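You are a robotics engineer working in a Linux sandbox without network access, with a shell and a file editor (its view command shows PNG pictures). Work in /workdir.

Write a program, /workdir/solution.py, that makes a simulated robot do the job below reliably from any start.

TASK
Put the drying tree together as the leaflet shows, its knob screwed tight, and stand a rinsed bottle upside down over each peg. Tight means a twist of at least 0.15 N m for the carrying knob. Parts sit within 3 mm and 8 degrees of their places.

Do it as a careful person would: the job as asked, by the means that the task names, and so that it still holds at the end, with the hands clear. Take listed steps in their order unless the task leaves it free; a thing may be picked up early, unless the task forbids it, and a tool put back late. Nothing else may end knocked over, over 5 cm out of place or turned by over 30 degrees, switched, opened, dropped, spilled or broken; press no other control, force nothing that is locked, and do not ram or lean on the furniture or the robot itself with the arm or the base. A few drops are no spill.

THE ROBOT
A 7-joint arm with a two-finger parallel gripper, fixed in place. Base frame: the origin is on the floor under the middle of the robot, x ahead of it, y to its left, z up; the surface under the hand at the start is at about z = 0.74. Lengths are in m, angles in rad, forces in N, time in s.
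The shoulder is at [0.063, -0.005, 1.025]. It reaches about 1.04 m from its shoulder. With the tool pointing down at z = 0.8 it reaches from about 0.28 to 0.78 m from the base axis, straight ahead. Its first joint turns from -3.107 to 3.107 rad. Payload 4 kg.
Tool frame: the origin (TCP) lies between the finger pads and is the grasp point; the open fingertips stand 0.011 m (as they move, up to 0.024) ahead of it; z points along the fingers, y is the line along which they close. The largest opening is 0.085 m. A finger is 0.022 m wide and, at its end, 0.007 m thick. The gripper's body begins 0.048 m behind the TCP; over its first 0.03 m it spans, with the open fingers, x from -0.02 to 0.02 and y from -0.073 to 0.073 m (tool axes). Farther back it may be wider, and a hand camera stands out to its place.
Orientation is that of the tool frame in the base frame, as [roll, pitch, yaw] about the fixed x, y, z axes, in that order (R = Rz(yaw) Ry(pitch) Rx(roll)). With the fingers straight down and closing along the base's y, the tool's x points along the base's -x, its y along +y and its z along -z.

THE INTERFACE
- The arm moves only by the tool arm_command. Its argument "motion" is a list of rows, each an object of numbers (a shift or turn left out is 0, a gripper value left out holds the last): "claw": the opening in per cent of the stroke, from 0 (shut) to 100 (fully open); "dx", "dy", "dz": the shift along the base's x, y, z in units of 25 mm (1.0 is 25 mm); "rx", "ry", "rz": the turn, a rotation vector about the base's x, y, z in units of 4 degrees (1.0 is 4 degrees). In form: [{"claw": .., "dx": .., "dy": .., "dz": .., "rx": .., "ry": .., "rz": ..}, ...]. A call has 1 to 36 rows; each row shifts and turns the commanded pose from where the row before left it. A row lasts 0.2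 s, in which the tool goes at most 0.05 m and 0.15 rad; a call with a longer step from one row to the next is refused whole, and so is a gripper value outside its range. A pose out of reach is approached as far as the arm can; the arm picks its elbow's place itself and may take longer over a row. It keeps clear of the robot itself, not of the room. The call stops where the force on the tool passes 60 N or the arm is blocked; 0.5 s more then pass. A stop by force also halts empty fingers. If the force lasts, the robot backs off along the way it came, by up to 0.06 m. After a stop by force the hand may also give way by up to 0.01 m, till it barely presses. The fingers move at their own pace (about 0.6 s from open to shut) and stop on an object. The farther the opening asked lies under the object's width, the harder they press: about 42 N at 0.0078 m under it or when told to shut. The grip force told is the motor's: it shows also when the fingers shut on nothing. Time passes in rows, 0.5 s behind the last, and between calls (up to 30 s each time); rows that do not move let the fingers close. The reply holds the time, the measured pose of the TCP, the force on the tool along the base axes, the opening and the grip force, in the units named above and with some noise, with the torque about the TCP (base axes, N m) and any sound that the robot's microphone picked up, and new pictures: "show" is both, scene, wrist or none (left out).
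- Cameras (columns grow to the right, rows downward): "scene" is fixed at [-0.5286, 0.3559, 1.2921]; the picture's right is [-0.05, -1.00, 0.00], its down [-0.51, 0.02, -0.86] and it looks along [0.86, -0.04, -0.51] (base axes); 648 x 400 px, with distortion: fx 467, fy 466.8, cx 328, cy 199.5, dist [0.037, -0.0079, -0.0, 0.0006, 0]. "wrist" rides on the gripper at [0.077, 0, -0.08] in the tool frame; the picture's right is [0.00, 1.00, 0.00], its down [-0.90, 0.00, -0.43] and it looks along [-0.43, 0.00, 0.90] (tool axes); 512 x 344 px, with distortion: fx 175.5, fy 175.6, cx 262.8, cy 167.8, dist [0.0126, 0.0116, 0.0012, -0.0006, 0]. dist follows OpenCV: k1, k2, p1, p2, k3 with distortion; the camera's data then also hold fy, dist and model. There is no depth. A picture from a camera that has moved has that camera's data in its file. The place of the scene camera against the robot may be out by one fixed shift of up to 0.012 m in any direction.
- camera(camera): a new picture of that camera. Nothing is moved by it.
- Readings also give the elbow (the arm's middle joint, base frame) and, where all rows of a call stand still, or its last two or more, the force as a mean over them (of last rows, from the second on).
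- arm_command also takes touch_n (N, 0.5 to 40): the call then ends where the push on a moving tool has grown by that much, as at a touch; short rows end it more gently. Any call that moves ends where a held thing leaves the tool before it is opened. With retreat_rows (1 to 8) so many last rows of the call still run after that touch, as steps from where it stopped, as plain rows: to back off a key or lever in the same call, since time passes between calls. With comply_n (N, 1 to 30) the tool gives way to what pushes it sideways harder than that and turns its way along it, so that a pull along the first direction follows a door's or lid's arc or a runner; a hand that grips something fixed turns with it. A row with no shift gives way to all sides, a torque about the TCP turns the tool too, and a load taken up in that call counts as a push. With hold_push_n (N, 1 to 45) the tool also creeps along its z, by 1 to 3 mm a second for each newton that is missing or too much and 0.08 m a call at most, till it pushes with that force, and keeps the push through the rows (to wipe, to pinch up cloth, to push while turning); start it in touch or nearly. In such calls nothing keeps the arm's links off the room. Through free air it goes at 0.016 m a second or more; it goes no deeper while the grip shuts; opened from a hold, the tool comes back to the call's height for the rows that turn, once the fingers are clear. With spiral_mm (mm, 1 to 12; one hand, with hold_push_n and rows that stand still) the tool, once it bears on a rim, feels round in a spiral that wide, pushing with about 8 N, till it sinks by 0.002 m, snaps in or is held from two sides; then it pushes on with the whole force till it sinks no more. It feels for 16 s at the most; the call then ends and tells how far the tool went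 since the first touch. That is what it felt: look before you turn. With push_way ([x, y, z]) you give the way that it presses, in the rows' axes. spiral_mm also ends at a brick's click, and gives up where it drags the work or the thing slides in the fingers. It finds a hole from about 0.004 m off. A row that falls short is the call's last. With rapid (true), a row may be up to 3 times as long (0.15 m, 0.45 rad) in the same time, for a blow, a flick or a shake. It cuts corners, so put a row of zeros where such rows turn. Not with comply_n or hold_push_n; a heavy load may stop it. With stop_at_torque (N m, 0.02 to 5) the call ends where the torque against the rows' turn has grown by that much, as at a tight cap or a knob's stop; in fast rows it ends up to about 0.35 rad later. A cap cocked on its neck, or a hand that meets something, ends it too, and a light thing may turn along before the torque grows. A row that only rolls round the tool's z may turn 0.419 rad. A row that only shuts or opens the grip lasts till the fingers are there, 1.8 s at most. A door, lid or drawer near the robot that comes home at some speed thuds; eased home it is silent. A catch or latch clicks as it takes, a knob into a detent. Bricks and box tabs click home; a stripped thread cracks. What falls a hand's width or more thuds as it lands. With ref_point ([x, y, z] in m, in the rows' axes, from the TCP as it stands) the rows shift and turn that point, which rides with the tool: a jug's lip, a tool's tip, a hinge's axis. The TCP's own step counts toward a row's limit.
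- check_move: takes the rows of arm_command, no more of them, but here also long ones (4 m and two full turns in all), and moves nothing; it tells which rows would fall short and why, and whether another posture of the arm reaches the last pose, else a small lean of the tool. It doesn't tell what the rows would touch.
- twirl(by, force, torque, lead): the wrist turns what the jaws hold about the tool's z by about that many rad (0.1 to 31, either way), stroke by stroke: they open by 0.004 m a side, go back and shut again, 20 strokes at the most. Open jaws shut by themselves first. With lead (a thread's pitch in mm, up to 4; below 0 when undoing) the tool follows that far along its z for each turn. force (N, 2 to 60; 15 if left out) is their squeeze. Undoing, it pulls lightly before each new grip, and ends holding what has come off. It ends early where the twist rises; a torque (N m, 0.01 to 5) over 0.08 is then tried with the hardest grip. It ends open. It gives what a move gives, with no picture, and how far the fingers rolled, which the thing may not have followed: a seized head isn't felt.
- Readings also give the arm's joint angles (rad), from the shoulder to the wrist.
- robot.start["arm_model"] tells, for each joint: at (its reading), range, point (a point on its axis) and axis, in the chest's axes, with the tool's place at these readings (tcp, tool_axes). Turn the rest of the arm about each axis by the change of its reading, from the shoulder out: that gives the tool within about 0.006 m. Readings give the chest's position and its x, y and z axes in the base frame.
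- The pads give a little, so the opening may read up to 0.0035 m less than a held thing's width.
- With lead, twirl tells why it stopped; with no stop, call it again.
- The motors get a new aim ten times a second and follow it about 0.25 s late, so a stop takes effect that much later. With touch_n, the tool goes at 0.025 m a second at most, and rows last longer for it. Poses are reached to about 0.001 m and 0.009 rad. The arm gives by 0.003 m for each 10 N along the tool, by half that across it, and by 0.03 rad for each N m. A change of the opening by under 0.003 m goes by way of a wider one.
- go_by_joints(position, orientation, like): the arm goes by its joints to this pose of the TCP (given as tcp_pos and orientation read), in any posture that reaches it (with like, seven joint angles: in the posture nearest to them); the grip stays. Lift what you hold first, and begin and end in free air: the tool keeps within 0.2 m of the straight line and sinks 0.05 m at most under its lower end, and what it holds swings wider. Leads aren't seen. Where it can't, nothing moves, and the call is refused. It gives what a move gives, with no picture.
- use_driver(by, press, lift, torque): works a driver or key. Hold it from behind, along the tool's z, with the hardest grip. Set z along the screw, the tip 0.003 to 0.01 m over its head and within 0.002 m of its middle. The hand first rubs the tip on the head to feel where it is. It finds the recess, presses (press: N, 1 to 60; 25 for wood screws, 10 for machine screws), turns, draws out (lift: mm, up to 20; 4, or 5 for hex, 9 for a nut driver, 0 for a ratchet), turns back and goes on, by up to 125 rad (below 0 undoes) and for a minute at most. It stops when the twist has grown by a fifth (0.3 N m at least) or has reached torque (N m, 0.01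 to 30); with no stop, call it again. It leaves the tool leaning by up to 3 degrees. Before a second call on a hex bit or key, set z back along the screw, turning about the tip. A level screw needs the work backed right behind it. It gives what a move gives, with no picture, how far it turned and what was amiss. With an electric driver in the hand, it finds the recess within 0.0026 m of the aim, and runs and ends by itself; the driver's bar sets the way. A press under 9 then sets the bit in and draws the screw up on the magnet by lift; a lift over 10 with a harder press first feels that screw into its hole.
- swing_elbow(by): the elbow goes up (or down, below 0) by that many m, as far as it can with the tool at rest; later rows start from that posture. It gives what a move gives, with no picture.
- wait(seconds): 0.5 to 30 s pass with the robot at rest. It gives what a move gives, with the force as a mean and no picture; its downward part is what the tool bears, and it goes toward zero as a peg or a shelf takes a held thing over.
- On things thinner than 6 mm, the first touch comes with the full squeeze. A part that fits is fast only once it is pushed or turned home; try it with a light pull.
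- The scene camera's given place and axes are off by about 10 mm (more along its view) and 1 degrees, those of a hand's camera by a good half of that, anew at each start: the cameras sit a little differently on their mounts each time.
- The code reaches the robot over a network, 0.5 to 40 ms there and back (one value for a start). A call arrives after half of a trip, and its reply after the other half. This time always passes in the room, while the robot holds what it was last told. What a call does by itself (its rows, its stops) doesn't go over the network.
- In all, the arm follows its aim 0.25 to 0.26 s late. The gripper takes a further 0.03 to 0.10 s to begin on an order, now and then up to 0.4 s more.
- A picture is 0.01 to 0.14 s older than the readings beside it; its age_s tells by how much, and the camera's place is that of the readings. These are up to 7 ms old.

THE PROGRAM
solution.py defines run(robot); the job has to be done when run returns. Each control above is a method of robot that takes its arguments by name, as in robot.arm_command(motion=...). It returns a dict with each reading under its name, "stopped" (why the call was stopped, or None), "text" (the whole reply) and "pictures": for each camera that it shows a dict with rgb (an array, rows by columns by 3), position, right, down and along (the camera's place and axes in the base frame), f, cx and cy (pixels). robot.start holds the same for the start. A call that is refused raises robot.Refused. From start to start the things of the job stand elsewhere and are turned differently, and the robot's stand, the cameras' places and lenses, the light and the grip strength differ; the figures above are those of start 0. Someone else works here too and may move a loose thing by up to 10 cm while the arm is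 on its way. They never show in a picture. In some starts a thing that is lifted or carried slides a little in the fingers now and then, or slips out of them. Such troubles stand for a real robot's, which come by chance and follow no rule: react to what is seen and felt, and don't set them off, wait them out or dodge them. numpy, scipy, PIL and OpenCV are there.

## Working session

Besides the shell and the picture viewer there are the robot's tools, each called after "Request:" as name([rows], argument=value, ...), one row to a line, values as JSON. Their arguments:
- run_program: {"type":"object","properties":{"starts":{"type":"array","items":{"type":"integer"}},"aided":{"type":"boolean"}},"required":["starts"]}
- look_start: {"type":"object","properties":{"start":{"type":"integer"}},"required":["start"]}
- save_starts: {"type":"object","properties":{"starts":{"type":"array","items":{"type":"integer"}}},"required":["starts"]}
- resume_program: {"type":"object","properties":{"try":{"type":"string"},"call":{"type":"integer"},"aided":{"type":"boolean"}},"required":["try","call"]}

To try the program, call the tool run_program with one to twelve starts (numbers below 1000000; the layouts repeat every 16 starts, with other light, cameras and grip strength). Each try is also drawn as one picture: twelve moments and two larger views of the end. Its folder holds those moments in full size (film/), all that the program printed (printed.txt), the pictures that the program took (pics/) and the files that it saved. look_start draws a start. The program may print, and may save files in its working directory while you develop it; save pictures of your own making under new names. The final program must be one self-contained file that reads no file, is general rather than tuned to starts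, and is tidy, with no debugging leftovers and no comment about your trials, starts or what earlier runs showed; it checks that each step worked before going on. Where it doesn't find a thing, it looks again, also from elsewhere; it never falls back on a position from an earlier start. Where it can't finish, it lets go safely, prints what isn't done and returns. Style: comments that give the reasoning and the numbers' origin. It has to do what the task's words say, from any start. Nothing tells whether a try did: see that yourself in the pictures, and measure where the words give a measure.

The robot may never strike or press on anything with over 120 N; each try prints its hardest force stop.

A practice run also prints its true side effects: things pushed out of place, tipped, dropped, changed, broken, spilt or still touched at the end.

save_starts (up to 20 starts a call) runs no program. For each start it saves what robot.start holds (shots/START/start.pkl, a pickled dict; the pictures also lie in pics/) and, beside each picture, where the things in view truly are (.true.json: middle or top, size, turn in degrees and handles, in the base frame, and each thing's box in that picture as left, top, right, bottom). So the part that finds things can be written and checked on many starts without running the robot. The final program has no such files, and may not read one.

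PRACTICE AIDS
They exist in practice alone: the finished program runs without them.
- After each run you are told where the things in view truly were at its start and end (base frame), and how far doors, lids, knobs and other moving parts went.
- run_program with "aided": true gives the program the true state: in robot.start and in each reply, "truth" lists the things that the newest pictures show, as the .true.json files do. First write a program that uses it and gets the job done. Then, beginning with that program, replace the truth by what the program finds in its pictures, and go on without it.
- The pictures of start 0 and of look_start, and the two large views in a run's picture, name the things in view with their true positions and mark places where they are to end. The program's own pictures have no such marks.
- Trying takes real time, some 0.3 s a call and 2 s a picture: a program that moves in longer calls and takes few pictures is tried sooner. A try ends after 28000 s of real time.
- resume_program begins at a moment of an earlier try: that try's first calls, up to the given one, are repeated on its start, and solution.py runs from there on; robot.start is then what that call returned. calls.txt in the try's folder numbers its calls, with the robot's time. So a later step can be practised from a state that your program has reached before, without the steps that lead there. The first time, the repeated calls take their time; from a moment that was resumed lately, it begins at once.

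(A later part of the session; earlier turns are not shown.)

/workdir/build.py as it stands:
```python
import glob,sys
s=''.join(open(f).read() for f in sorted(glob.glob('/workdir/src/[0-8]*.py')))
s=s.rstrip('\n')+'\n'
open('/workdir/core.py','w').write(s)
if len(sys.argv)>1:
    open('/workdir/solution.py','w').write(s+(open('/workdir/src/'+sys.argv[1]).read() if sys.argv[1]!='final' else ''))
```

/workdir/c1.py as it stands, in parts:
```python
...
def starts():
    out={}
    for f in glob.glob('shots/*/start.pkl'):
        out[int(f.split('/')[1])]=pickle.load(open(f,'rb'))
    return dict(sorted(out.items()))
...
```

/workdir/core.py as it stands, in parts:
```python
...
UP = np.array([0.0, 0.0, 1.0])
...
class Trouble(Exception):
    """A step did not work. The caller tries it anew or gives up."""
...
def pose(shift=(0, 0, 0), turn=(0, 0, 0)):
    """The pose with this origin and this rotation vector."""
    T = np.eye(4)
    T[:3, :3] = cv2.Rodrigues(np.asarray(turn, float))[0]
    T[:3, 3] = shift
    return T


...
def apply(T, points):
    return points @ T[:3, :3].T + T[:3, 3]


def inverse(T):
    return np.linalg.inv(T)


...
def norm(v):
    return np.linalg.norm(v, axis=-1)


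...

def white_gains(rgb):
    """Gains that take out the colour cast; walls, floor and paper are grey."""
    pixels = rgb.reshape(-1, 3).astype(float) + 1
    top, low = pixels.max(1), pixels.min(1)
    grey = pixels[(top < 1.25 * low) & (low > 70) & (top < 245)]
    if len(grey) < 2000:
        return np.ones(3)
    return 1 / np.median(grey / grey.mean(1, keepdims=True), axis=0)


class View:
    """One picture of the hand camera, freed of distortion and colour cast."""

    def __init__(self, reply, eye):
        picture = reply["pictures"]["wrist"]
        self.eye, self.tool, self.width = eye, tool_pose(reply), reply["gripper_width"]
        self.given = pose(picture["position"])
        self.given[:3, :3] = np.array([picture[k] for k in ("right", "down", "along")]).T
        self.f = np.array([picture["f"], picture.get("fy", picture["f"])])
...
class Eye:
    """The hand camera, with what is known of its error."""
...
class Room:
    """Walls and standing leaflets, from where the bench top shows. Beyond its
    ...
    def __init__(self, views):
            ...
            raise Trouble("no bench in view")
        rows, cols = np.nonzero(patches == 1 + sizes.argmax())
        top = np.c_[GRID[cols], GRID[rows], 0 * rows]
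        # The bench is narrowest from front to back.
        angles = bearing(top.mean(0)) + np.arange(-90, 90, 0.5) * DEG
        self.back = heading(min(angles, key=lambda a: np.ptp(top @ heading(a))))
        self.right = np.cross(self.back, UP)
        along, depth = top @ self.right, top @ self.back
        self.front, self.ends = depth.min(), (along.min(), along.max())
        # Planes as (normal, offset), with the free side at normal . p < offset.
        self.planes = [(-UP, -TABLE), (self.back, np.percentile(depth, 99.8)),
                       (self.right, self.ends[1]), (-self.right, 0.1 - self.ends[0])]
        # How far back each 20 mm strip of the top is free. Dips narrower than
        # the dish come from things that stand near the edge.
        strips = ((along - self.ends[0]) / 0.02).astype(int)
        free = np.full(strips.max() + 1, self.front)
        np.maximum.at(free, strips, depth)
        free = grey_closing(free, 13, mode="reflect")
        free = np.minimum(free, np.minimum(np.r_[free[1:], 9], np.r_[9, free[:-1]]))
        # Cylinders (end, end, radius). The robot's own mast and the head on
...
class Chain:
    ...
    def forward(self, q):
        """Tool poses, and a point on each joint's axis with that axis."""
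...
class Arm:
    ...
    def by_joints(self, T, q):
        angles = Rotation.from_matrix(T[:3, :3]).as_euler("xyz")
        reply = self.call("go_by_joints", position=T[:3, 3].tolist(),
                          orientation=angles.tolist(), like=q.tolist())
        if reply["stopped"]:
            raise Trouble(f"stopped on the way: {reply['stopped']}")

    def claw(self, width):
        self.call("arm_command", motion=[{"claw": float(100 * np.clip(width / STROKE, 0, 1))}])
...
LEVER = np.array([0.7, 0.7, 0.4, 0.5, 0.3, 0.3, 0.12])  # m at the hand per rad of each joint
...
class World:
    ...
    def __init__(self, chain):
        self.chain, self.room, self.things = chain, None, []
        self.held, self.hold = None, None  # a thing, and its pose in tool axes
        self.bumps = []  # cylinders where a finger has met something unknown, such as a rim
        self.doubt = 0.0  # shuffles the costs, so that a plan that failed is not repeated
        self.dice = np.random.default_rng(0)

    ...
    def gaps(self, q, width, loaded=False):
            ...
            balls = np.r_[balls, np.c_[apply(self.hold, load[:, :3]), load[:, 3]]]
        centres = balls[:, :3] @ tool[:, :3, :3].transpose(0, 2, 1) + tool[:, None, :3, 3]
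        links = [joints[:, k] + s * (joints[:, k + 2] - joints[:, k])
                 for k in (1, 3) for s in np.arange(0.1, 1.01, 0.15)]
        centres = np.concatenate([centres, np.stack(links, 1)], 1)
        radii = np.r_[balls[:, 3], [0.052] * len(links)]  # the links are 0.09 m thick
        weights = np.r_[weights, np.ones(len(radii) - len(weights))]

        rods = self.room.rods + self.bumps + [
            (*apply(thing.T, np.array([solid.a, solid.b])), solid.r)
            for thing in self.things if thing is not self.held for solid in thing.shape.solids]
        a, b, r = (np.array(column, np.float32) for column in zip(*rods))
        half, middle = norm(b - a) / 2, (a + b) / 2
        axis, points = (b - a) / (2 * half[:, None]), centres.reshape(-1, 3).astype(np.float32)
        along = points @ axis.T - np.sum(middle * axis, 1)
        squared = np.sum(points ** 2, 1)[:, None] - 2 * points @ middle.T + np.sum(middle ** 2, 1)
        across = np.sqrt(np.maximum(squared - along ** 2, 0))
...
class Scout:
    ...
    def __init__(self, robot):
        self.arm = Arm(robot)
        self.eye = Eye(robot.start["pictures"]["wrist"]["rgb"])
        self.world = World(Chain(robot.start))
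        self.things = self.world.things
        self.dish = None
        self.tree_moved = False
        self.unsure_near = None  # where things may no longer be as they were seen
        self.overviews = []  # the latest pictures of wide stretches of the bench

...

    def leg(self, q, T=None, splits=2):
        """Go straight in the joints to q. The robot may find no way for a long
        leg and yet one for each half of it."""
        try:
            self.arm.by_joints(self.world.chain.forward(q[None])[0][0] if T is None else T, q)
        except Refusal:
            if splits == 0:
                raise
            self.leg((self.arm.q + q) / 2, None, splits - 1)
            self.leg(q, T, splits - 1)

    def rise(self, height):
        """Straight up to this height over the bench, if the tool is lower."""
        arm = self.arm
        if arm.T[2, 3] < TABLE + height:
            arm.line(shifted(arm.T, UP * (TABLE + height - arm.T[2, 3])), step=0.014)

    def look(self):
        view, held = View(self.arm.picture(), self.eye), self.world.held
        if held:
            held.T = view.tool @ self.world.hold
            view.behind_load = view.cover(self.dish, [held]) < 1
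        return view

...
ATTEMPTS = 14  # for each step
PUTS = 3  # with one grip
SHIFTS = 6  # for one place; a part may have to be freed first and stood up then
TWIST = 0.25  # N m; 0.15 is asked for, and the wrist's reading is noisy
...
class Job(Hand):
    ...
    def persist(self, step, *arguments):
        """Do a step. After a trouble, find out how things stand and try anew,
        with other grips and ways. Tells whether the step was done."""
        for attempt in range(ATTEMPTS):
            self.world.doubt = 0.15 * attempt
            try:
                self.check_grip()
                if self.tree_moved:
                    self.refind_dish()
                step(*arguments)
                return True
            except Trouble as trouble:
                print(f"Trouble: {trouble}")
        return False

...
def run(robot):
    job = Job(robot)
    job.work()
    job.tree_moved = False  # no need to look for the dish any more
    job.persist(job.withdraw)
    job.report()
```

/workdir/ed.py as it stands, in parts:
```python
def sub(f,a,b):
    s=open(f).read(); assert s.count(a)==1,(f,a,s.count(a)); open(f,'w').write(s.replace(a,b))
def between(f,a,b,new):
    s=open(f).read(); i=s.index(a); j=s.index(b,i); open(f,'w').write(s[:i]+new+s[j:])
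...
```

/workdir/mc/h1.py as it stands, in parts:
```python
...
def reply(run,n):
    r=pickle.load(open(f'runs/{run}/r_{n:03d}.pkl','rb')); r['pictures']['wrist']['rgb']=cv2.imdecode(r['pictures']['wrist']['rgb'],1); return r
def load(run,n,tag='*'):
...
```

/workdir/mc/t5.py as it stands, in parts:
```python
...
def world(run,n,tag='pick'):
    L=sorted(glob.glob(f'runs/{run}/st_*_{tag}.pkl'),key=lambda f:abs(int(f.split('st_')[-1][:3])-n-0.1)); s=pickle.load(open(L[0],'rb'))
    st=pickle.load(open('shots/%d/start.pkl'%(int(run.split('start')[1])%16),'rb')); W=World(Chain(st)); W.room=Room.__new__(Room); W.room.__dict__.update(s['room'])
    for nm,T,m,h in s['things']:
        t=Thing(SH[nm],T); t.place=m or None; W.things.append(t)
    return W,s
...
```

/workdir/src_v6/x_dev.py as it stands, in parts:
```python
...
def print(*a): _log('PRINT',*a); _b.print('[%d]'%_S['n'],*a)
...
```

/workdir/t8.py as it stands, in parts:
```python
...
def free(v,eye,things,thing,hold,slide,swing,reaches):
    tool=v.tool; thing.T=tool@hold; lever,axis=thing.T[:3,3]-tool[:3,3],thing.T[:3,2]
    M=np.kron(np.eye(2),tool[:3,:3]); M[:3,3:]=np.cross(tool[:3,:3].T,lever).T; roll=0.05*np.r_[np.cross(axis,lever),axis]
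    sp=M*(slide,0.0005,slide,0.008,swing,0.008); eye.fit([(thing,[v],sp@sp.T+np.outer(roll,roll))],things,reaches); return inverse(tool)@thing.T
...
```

View /workdir/v/a1.png

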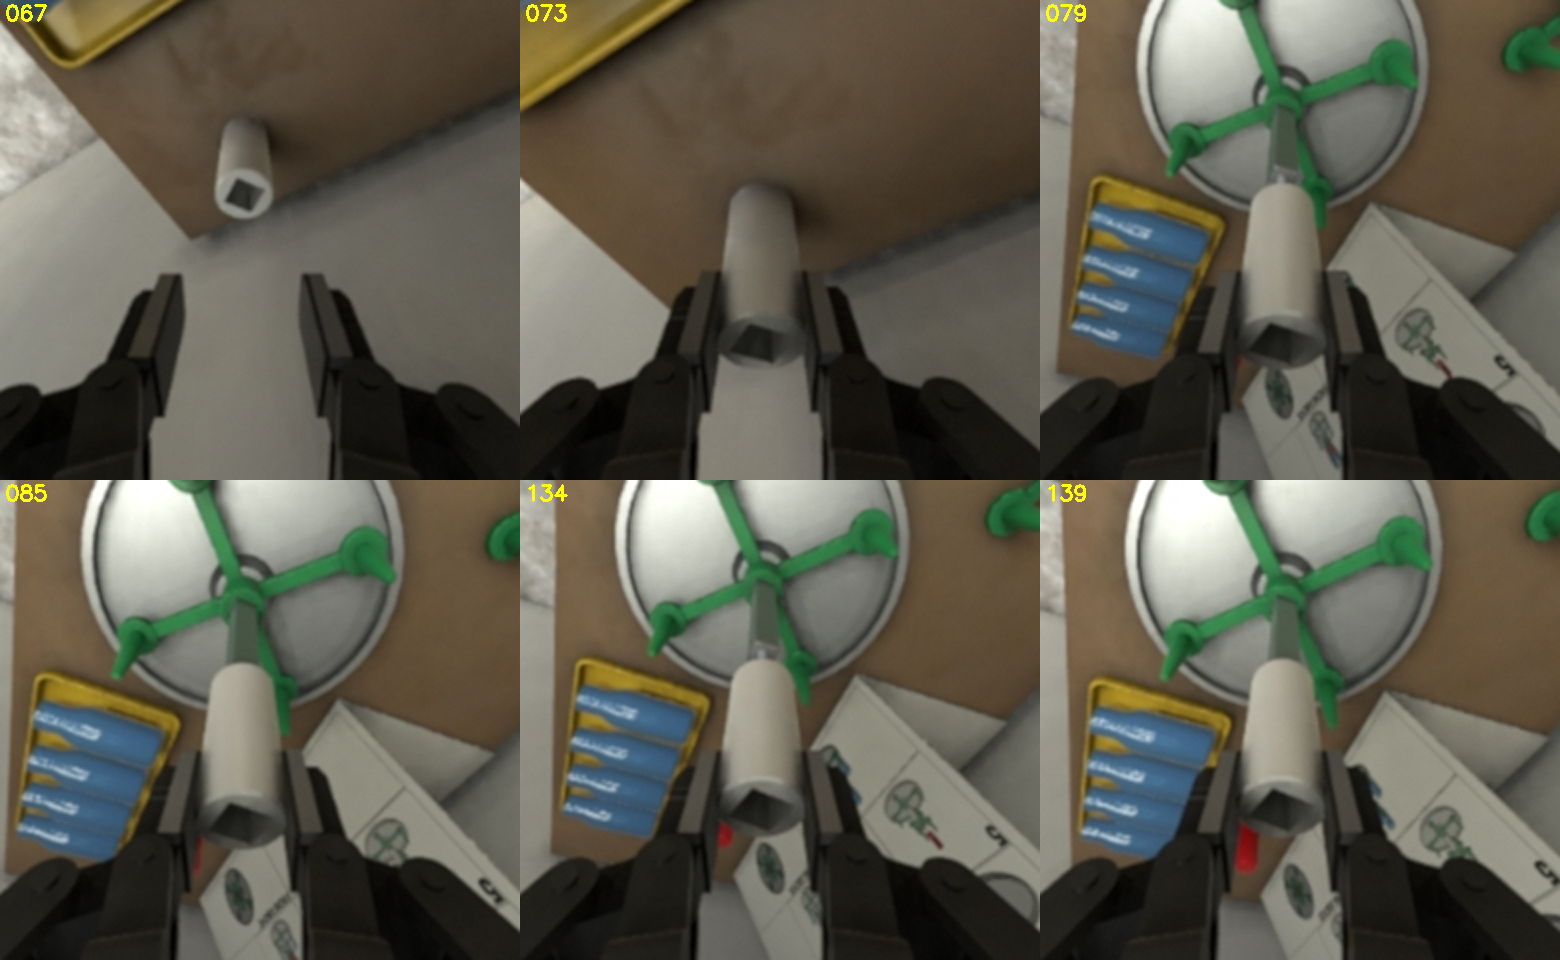

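```bash
cd /workdir; cat ed.py; cat src/10_base.py | sed -n 18,75p; grep -h "stopped on the way" runs/*/printed.txt | sed 's/[0-9]\+/N/g' | sort | uniq -c; python3 - <<'E'
from dv import *
import glob
out=[]
for d in sorted(glob.glob('runs/01[5-6]_start*')):
    L=sorted(glob.glob(d+'/st_*.pkl'))
    if not L: continue
    s=pickle.load(open(L[-1],'rb'))
    r=s.get('room')
    if r is None: print(s.keys()); break
    if not isinstance(r,dict): r=r.__dict__
    out.append((r['planes'][1][1]-r['front'], r['ends'][1]-r['ends'][0]))
print(np.round(out,3).T)
E
```

```text
def sub(f,a,b):
    s=open(f).read(); assert s.count(a)==1,(f,a,s.count(a)); open(f,'w').write(s.replace(a,b))
def between(f,a,b,new):
    s=open(f).read(); i=s.index(a); j=s.index(b,i); open(f,'w').write(s[:i]+new+s[j:])
B,H,E,R,A,P,S,J,X=['src/'+n+'.py' for n in ('10_base','20_shapes','30_eye','40_room','50_arm','60_plan','70_scout','80_job','x_dev')]
import numpy as np
from scipy.ndimage import gaussian_filter1d, grey_closing, label
from scipy.sparse.csgraph import dijkstra
from scipy.spatial.transform import Rotation

# Lengths are in m and angles in rad. A pose is a 4 x 4 matrix.
DEG = np.pi / 180
UP = np.array([0.0, 0.0, 1.0])
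TABLE = 0.74  # height of the bench top, from the task


class Trouble(Exception):
    """A step did not work. The caller tries it anew or gives up."""


class Refusal(Trouble):
    """A move was not made, since no way for it was found."""


# --------------------------------------------------------------------------
# Poses
# --------------------------------------------------------------------------

def pose(shift=(0, 0, 0), turn=(0, 0, 0)):
    """The pose with this origin and this rotation vector."""
    T = np.eye(4)
    T[:3, :3] = cv2.Rodrigues(np.asarray(turn, float))[0]
    T[:3, 3] = shift
    return T


def yawed(angle):
    return pose(turn=UP * angle)


def shifted(T, by):
    """T (one pose or many) shifted along the base's axes."""
    T = np.array(T)
    T[..., :3, 3] += by
    return T


def apply(T, points):
    return points @ T[:3, :3].T + T[:3, 3]


def inverse(T):
    return np.linalg.inv(T)


def difference(A, B):
    """Shift and rotation vector, in base axes, that lead from A to B."""
    turn = Rotation.from_matrix(B[:3, :3] @ A[:3, :3].T).as_rotvec()
    return np.r_[B[:3, 3] - A[:3, 3], turn]


def nudged(T, step):
    """T shifted and turned about its own origin: undoes difference()."""
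      6 Trouble: stopped on the way: the arm was blocked (hand on something outside); the commanded pose is now the measured one
     10 Trouble: stopped on the way: the force on the tool passed its limit at N N (the readings are from after the stop); the commanded pose is now the measured one
      2 [N] Trouble: stopped on the way: the held thing left the tool; the commanded pose is now the measured one
[[0.48 0.48 0.48 0.48 0.48 0.48 0.47 0.48 0.49 0.48 0.48 0.48 0.48 0.48 0.48 0.48 0.48 0.48 0.48 0.48 0.48 0.48 0.48 0.48]
 [1.46 1.45 1.48 1.49 1.65 1.43 1.51 1.58 1.72 1.71 1.72 1.54 1.46 1.46 1.45 1.5  1.64 1.5  1.46 1.58 1.44 1.71 1.54 1.47]]
```

```bash
cd /workdir; python3 - <<'E'
from ed import *
between(E,'def white_gains(rgb):','class View:','''def white_gains(rgb):
    """Gains that take out the colour cast. The black hand, which is the
    darkest tenth of a picture, gives them roughly; then walls, floor and paper
    can be told from wood, which is two thirds redder, and give them closely."""
    pixels = rgb.reshape(-1, 3).astype(float) + 1
    grey = pixels[pixels.sum(1) <= np.percentile(pixels.sum(1), 10)]
    for _ in range(4):
        gains = 1 / np.median(grey / grey.mean(1, keepdims=True), axis=0)
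        top, low = (pixels * gains).max(1), (pixels * gains).min(1)
        chosen = (top < 1.22 * low) & (low > 60) & (pixels.max(1) < 245)
        if chosen.sum() > 2000:
            grey = pixels[chosen]
    return gains


''')
sub(R,'''        self.front, self.ends = depth.min(), (along.min(), along.max())
''','''        self.front, self.ends = depth.min(), (along.min(), along.max())
        if np.ptp(depth) > 0.6:  # the top is 0.48 m deep
            raise Trouble("the bench does not stand out from the walls and the floor")
''')
sub(B,'''    """A move was not made, since no way for it was found."""
''','''    """A move was not made, since no way for it was found."""


class Knock(Trouble):
    """The arm has met something where the way had seemed free."""
''')
sub(A,'''        if reply["stopped"]:
            raise Trouble(f"stopped on the way: {reply['stopped']}")
''','''        if reply["stopped"]:
            kind = Trouble if "held thing" in reply["stopped"] else Knock
            raise kind(f"stopped on the way: {reply['stopped']}")
''')
between(S,'    def leg(self, q, T=None, splits=2):','    def rise(self, height):','''    def leg(self, q, T=None, splits=2):
        """Go straight in the joints to q. The robot may find no way for a long
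        leg and yet one for each half of it."""
        arm, chain = self.arm, self.world.chain
        came_from = arm.T, arm.q
        try:
            arm.by_joints(chain.forward(q[None])[0][0] if T is None else T, q)
        except Refusal:
            if splits == 0:
                raise
            self.leg((arm.q + q) / 2, None, splits - 1)
            self.leg(q, T, splits - 1)
        except Knock:
            # Back the way it came, and never again to where the hand would
            # have been 60 mm farther on.
            self.knocks += 1
            rest = q - arm.q
            ahead = chain.forward(arm.q[None] + rest * 0.06 / max(norm(rest * LEVER), 0.06))[0][0]
            self.world.unseen.append((*apply(ahead, np.outer((0, -0.2), UP)), 0.04))
            arm.by_joints(*came_from)
            raise

''')
sub(S,'''        self.tree_moved = False
        self.unsure_near = None''','''        self.tree_moved = False
        self.knocks = 0
        self.unsure_near = None''')
sub(P,'''        self.doubt = 0.0  #''','''        self.unseen = []  # and where the arm has, on its way through what seemed free
        self.doubt = 0.0  #''')
sub(P,'''rods = self.room.rods + self.bumps + [''','''rods = self.room.rods + self.bumps + self.unseen + [''')
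sub(J,'''PUTS = 3  # with one grip
''','''KNOCKS = 2  # in all; then the room is not as it was seen, and the work ends
PUTS = 3  # with one grip
''')
sub(J,'''        for attempt in range(ATTEMPTS):
            self.world.doubt = 0.15 * attempt
''','''        for attempt in range(ATTEMPTS):
            if self.knocks >= KNOCKS:
                break
            self.world.doubt = 0.15 * attempt
''')
sub(J,'''    job.tree_moved = False  # no need to look for the dish any more
''','''    # The dish need not be looked for any more, and a held part has to be put
    # down even after knocks.
    job.tree_moved, job.knocks = False, min(job.knocks, KNOCKS - 1)
''')
E
python3 build.py
cat > c2.py <<'E'
from c1 import *
import json
S=starts(); old=np.load('casts.npy')
d=[]
for row,(n,s) in zip(old,S.items()):
    g=white_gains(s['pictures']['wrist']['rgb']); d.append(abs(g/row[8:11]-1).max())
print('vs reference',np.percentile(d,[50,95,100]).round(4).tolist())
# synthetic casts on top
worst={}
for k in (0.6,0.75,1.3,1.6):
    e=[]
    for row,(n,s) in list(zip(old,S.items()))[::3]:
        im=s['pictures']['wrist']['rgb']; c=np.array([k**.5,1,k**-.5])*0.8
        g=white_gains(np.uint8(np.clip(im*c,0,255)))*c; g0=white_gains(im)
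        r=g/g0; e.append(r.max()/r.min()-1)
    print(k,np.percentile(e,[50,95,100]).round(3).tolist())
def fake(run,n,width=0.085):
    d=json.load(open(f'runs/{run}/pics/{n}_wrist.json')); d['rgb']=cv2.imread(f'runs/{run}/pics/{n}_wrist.png')[:,:,::-1].copy()
    C=pose(d['position']); C[:3,:3]=np.array([d[k] for k in ('right','down','along')]).T
    M=pose((0.077,0,-0.08)); M[:3,:3]=np.array([[0,1,0],[-0.903,0,-0.43],[-0.43,0,0.903]]).T
    T=C@inverse(M)
    return {'pictures':{'wrist':d},'tcp_pos':T[:3,3],'orientation':Rotation.from_matrix(T[:3,:3]).as_euler('xyz'),'gripper_width':width}
R=[fake('019_start4035',n) for n in ('002','006','009','012','014','017','020','022','026')]
for g in (None,np.array([0.97,1,1.04])):
    eye=Eye(R[0]['pictures']['wrist']['rgb'])
    if g is not None: eye.gains=g
    V=[View(r,eye) for r in R]
    for k in (4,9):
        try:
            room=Room(V[:k]); print(eye.gains,k,room.back,room.planes[1][1]-room.front,room.ends)
        except Trouble as t: print(eye.gains,k,t)
E
python3 c2.py
```

```text
vs reference [0.0, 0.0002, 0.0008]
0.6 [0.002, 0.004, 0.009]
0.75 [0.002, 0.004, 0.028]
1.3 [0.002, 0.005, 0.027]
1.6 [0.002, 0.005, 0.023]
[0.86 1.02 1.16] 4 [0.84 0.54 0.  ] 0.41868803120649023 (np.float64(-0.5312346828638295), np.float64(0.40613525336804934))
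[0.86 1.02 1.16] 9 [0.7  0.71 0.  ] 0.4755290375796412 (np.float64(-0.6660627222297328), np.float64(0.49154240719280085))
[0.97 1.   1.04] 4 the bench does not stand out from the walls and the floor
[0.97 1.   1.04] 9 the bench does not stand out from the walls and the floor
```

```bash
cd /workdir; python3 build.py x_dev.py; python3 lint.py 2>&1 | tail -5; cat src/x_dev.py | head -120
```

```text
unused arg _b_held v
unused import os
undefined []
2079 lines

# ---------------- development only ----------------
import pickle as _pk, time as _tm, builtins as _b, os as _os, traceback as _tb
def wrapped(angle, period=2 * np.pi):
    return (angle + period / 2) % period - period / 2
np.set_printoptions(precision=1,suppress=True,linewidth=200)
_LOG=open('log.txt','w'); _S={'n':0,'t0':_tm.time(),'truth':[],'job':None,'aim':None}
_NAMES={'drip dish':DISH,'large peg star':LARGE_STAR,'small peg star':SMALL_STAR,'spacer sleeve':SLEEVE,'carrying knob':KNOB,'rinsed bottle':BOTTLE}
_MID={'drip dish':.081,'large peg star':.031,'small peg star':.031,'spacer sleeve':.035,'carrying knob':.034,'bottle':.0554}
def _log(*a): _b.print(*a,file=_LOG,flush=True)
def print(*a): _log('PRINT',*a); _b.print('[%d]'%_S['n'],*a)
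_KEYS={'stopped','text','clock','tcp_pos','orientation','wrist_force','wrist_torque','gripper_width','grasp_force','joint angles','elbow','chest position','chest axes','pictures','truth',"joints allow a turn about the tool's z of",'mean force'}
_call=Arm.call
def _c(self,name,**k):
    T0=self.T; _S['n']+=1; aim,_S['aim']=_S['aim'],None
    try: r=_call(self,name,**k)
    except Trouble as e: _log('  %d'%_S['n'],'REFUSED',name,e,np.round(self.q,2).tolist(),'->',np.round(k.get('like',0),2).tolist()); raise
    if 'truth' in r: _S['truth']=r['truth']
    m=k.get('motion',[{}])
    if 'show' in k: _pk.dump({a:b for a,b in r.items() if a!='pictures'}|{'pictures':{'wrist':r['pictures']['wrist']|{'rgb':cv2.imencode('.png',r['pictures']['wrist']['rgb'])[1]}}},open('r_%03d.pkl'%_S['n'],'wb'))
    _log('  %d'%_S['n'],'%.0fs'%r['clock'],name[:5],'claw%.0f'%m[0]['claw'] if 'claw' in m[0] else '','pic' if 'show' in k else '','touch' if 'touch_n' in k else '','d',difference(T0,self.T)[:3]*1e3,
         *(['res',difference(aim,self.T)*[1e3,1e3,1e3,57,57,57]] if aim is not None else []),*(['q',np.round(self.q,2).tolist()] if name[0]=='g' else []),'z%.1f'%((self.T[2,3]-TABLE)*1e3),'F',r.get('mean force',r['wrist_force']),'w%.1f'%(r['gripper_width']*1e3),(r['stopped'] or '')[:110],*[f'{a}:{str(r[a])[:120]}' for a in r if a not in _KEYS])
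    return r
Arm.call=_c
def _err(t):
    c=apply(t.T,UP*_MID[t.shape.name]); L=[u for u in _S['truth'] if _NAMES.get(u['name']) is t.shape]
    if not L: return t.shape.name[:6]+' -'
    u=min(L,key=lambda u:norm(c-u['centre']))
    return '%s %s lean %.1f/%s%s'%(t.shape.name[:6],(c-u['centre'])*1e3,lean(t.T)/DEG,u['tilt'],' yaw %.1f'%(wrapped(bearing(t.T[:3,0])-u['yaw']*DEG,np.pi/2)/DEG) if t.shape.turns else '')
def _wrap(cls,name,after=None,before=None):
    f=getattr(cls,name,None)
    if f is None: return
    def g(self,*a,**k):
        if before: before(self,*a,**k)
        try: return f(self,*a,**k)
        finally:
            if after:
                try: after(self,*a,**k)
                except Exception: _log(_tb.format_exc())
    setattr(cls,name,g)
def _state(self,tag):
    _pk.dump(dict(n=_S['n'],mount=self.eye.mount,gains=self.eye.gains,things=[(t.shape.name,t.T,t.place is not None,t is self.world.held) for t in self.things],hold=self.world.hold,first=self.first_hold,seeming=self.seeming_hold,score=self.first_score,room=self.world.room.__dict__ if tag!='held' else None,q=self.arm.q),open('st_%03d_%s.pkl'%(_S['n'],tag),'wb'))
def _off(t): return ('off',(t.middle()-Thing(t.shape,t.place.seats()[0]).middle())*1e3) if t.place else ()
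def _a_track(self,t,V,*a,**k): _log('  TRACK',_err(t),*['%d/%.2f'%v.match(t,self.things) for v in V],*_off(t)); _state(self,'track')
def _b_held(self,v): _S['hold']=self.world.hold; _S['first']=self.first_hold; _state(self,'held')
def _a_held(self,v):
    t=self.world.held
    if t: _log('  HELD',_err(t),'%d/%.2f'%v.match(t,self.things),'cl %.2f/%.2f'%(v.closeness(t,self.things),self.first_score),'change',difference(_S['hold'],self.world.hold)*[1e3,1e3,1e3,57,57,57],'SLID' if self.first_hold is not _S['first'] else '')
def _a_tree(self,v,*a): _log('  TREE',*[_err(t)+' %d/%.2f'%v.match(t,self.things) for t in self.tree() if t.shape.paint in('green','grey')])
_wrap(Arm,'line',None,lambda s,T,*a,**k:_S.update(aim=T))
_wrap(Arm,'can_reach',None,lambda s,T:_S.update(n=_S['n']+1))
_wrap(Job,'track',_a_track); _wrap(Job,'settle',lambda s,t,V:len(V)==1 and _log('  SETTLE',_err(t),'%d/%.2f'%s.match(t,V))); _wrap(Job,'see_held',_a_held,_b_held); _wrap(Job,'see_tree',_a_tree)
_wrap(Job,'survey',lambda s:_log('SURVEY missing',[m.name for m in s.missing()],difference(np.eye(4),s.eye.mount)*1e3))
_wrap(Job,'search',lambda s,*a,**k:(_log('SEARCH missing',[m.name for m in s.missing()]),_state(s,'search')))
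_wrap(Job,'find_dish',lambda s,*a,**k:_log('DISH',_err(s.dish) if s.dish else None))
_wrap(Job,'pick',None,lambda s,*a:_state(s,'pick'))
_wrap(Job,'take',None,lambda s,t,*a:_log('TAKE',t.shape.name,t.middle()*1e3,'lean %.0f'%(lean(t.T)/DEG),'real %.0fs'%(_tm.time()-_S['t0'])))
_wrap(Job,'put',None,lambda s,p:_log('PUT at',p.point*1e3,'slant %.0f camz %.2f'%(180-lean(s.world.hold)/DEG,s.world.hold[0,2])))
_wrap(Job,'take',lambda s,*a:s.world.held and _log('  SEEMING',difference(s.first_hold,s.seeming_hold)*[1e3,1e3,1e3,57,57,57],'%.2f'%s.first_score))
_wrap(Job,'set_down',None,lambda s,*a:_log('SET DOWN',len(a)))
_wrap(Job,'shift',None,lambda s,sh:_log('SHIFT',sh.name))
_wrap(Job,'recover',None,lambda s,*a:_log('RECOVER',s.unsure_near*1e3))
_wrap(Job,'tighten',None,lambda s,*a:_log('TIGHTEN'))
_wrap(Job,'finish',None,lambda s,*a:_log('FINISH'))
_wrap(Job,'report',None,lambda s,*a:_b.print('real %.0fs, sim %.0fs, %d calls'%(_tm.time()-_S['t0'],s.arm.reply['clock'],_S['n'])))
```

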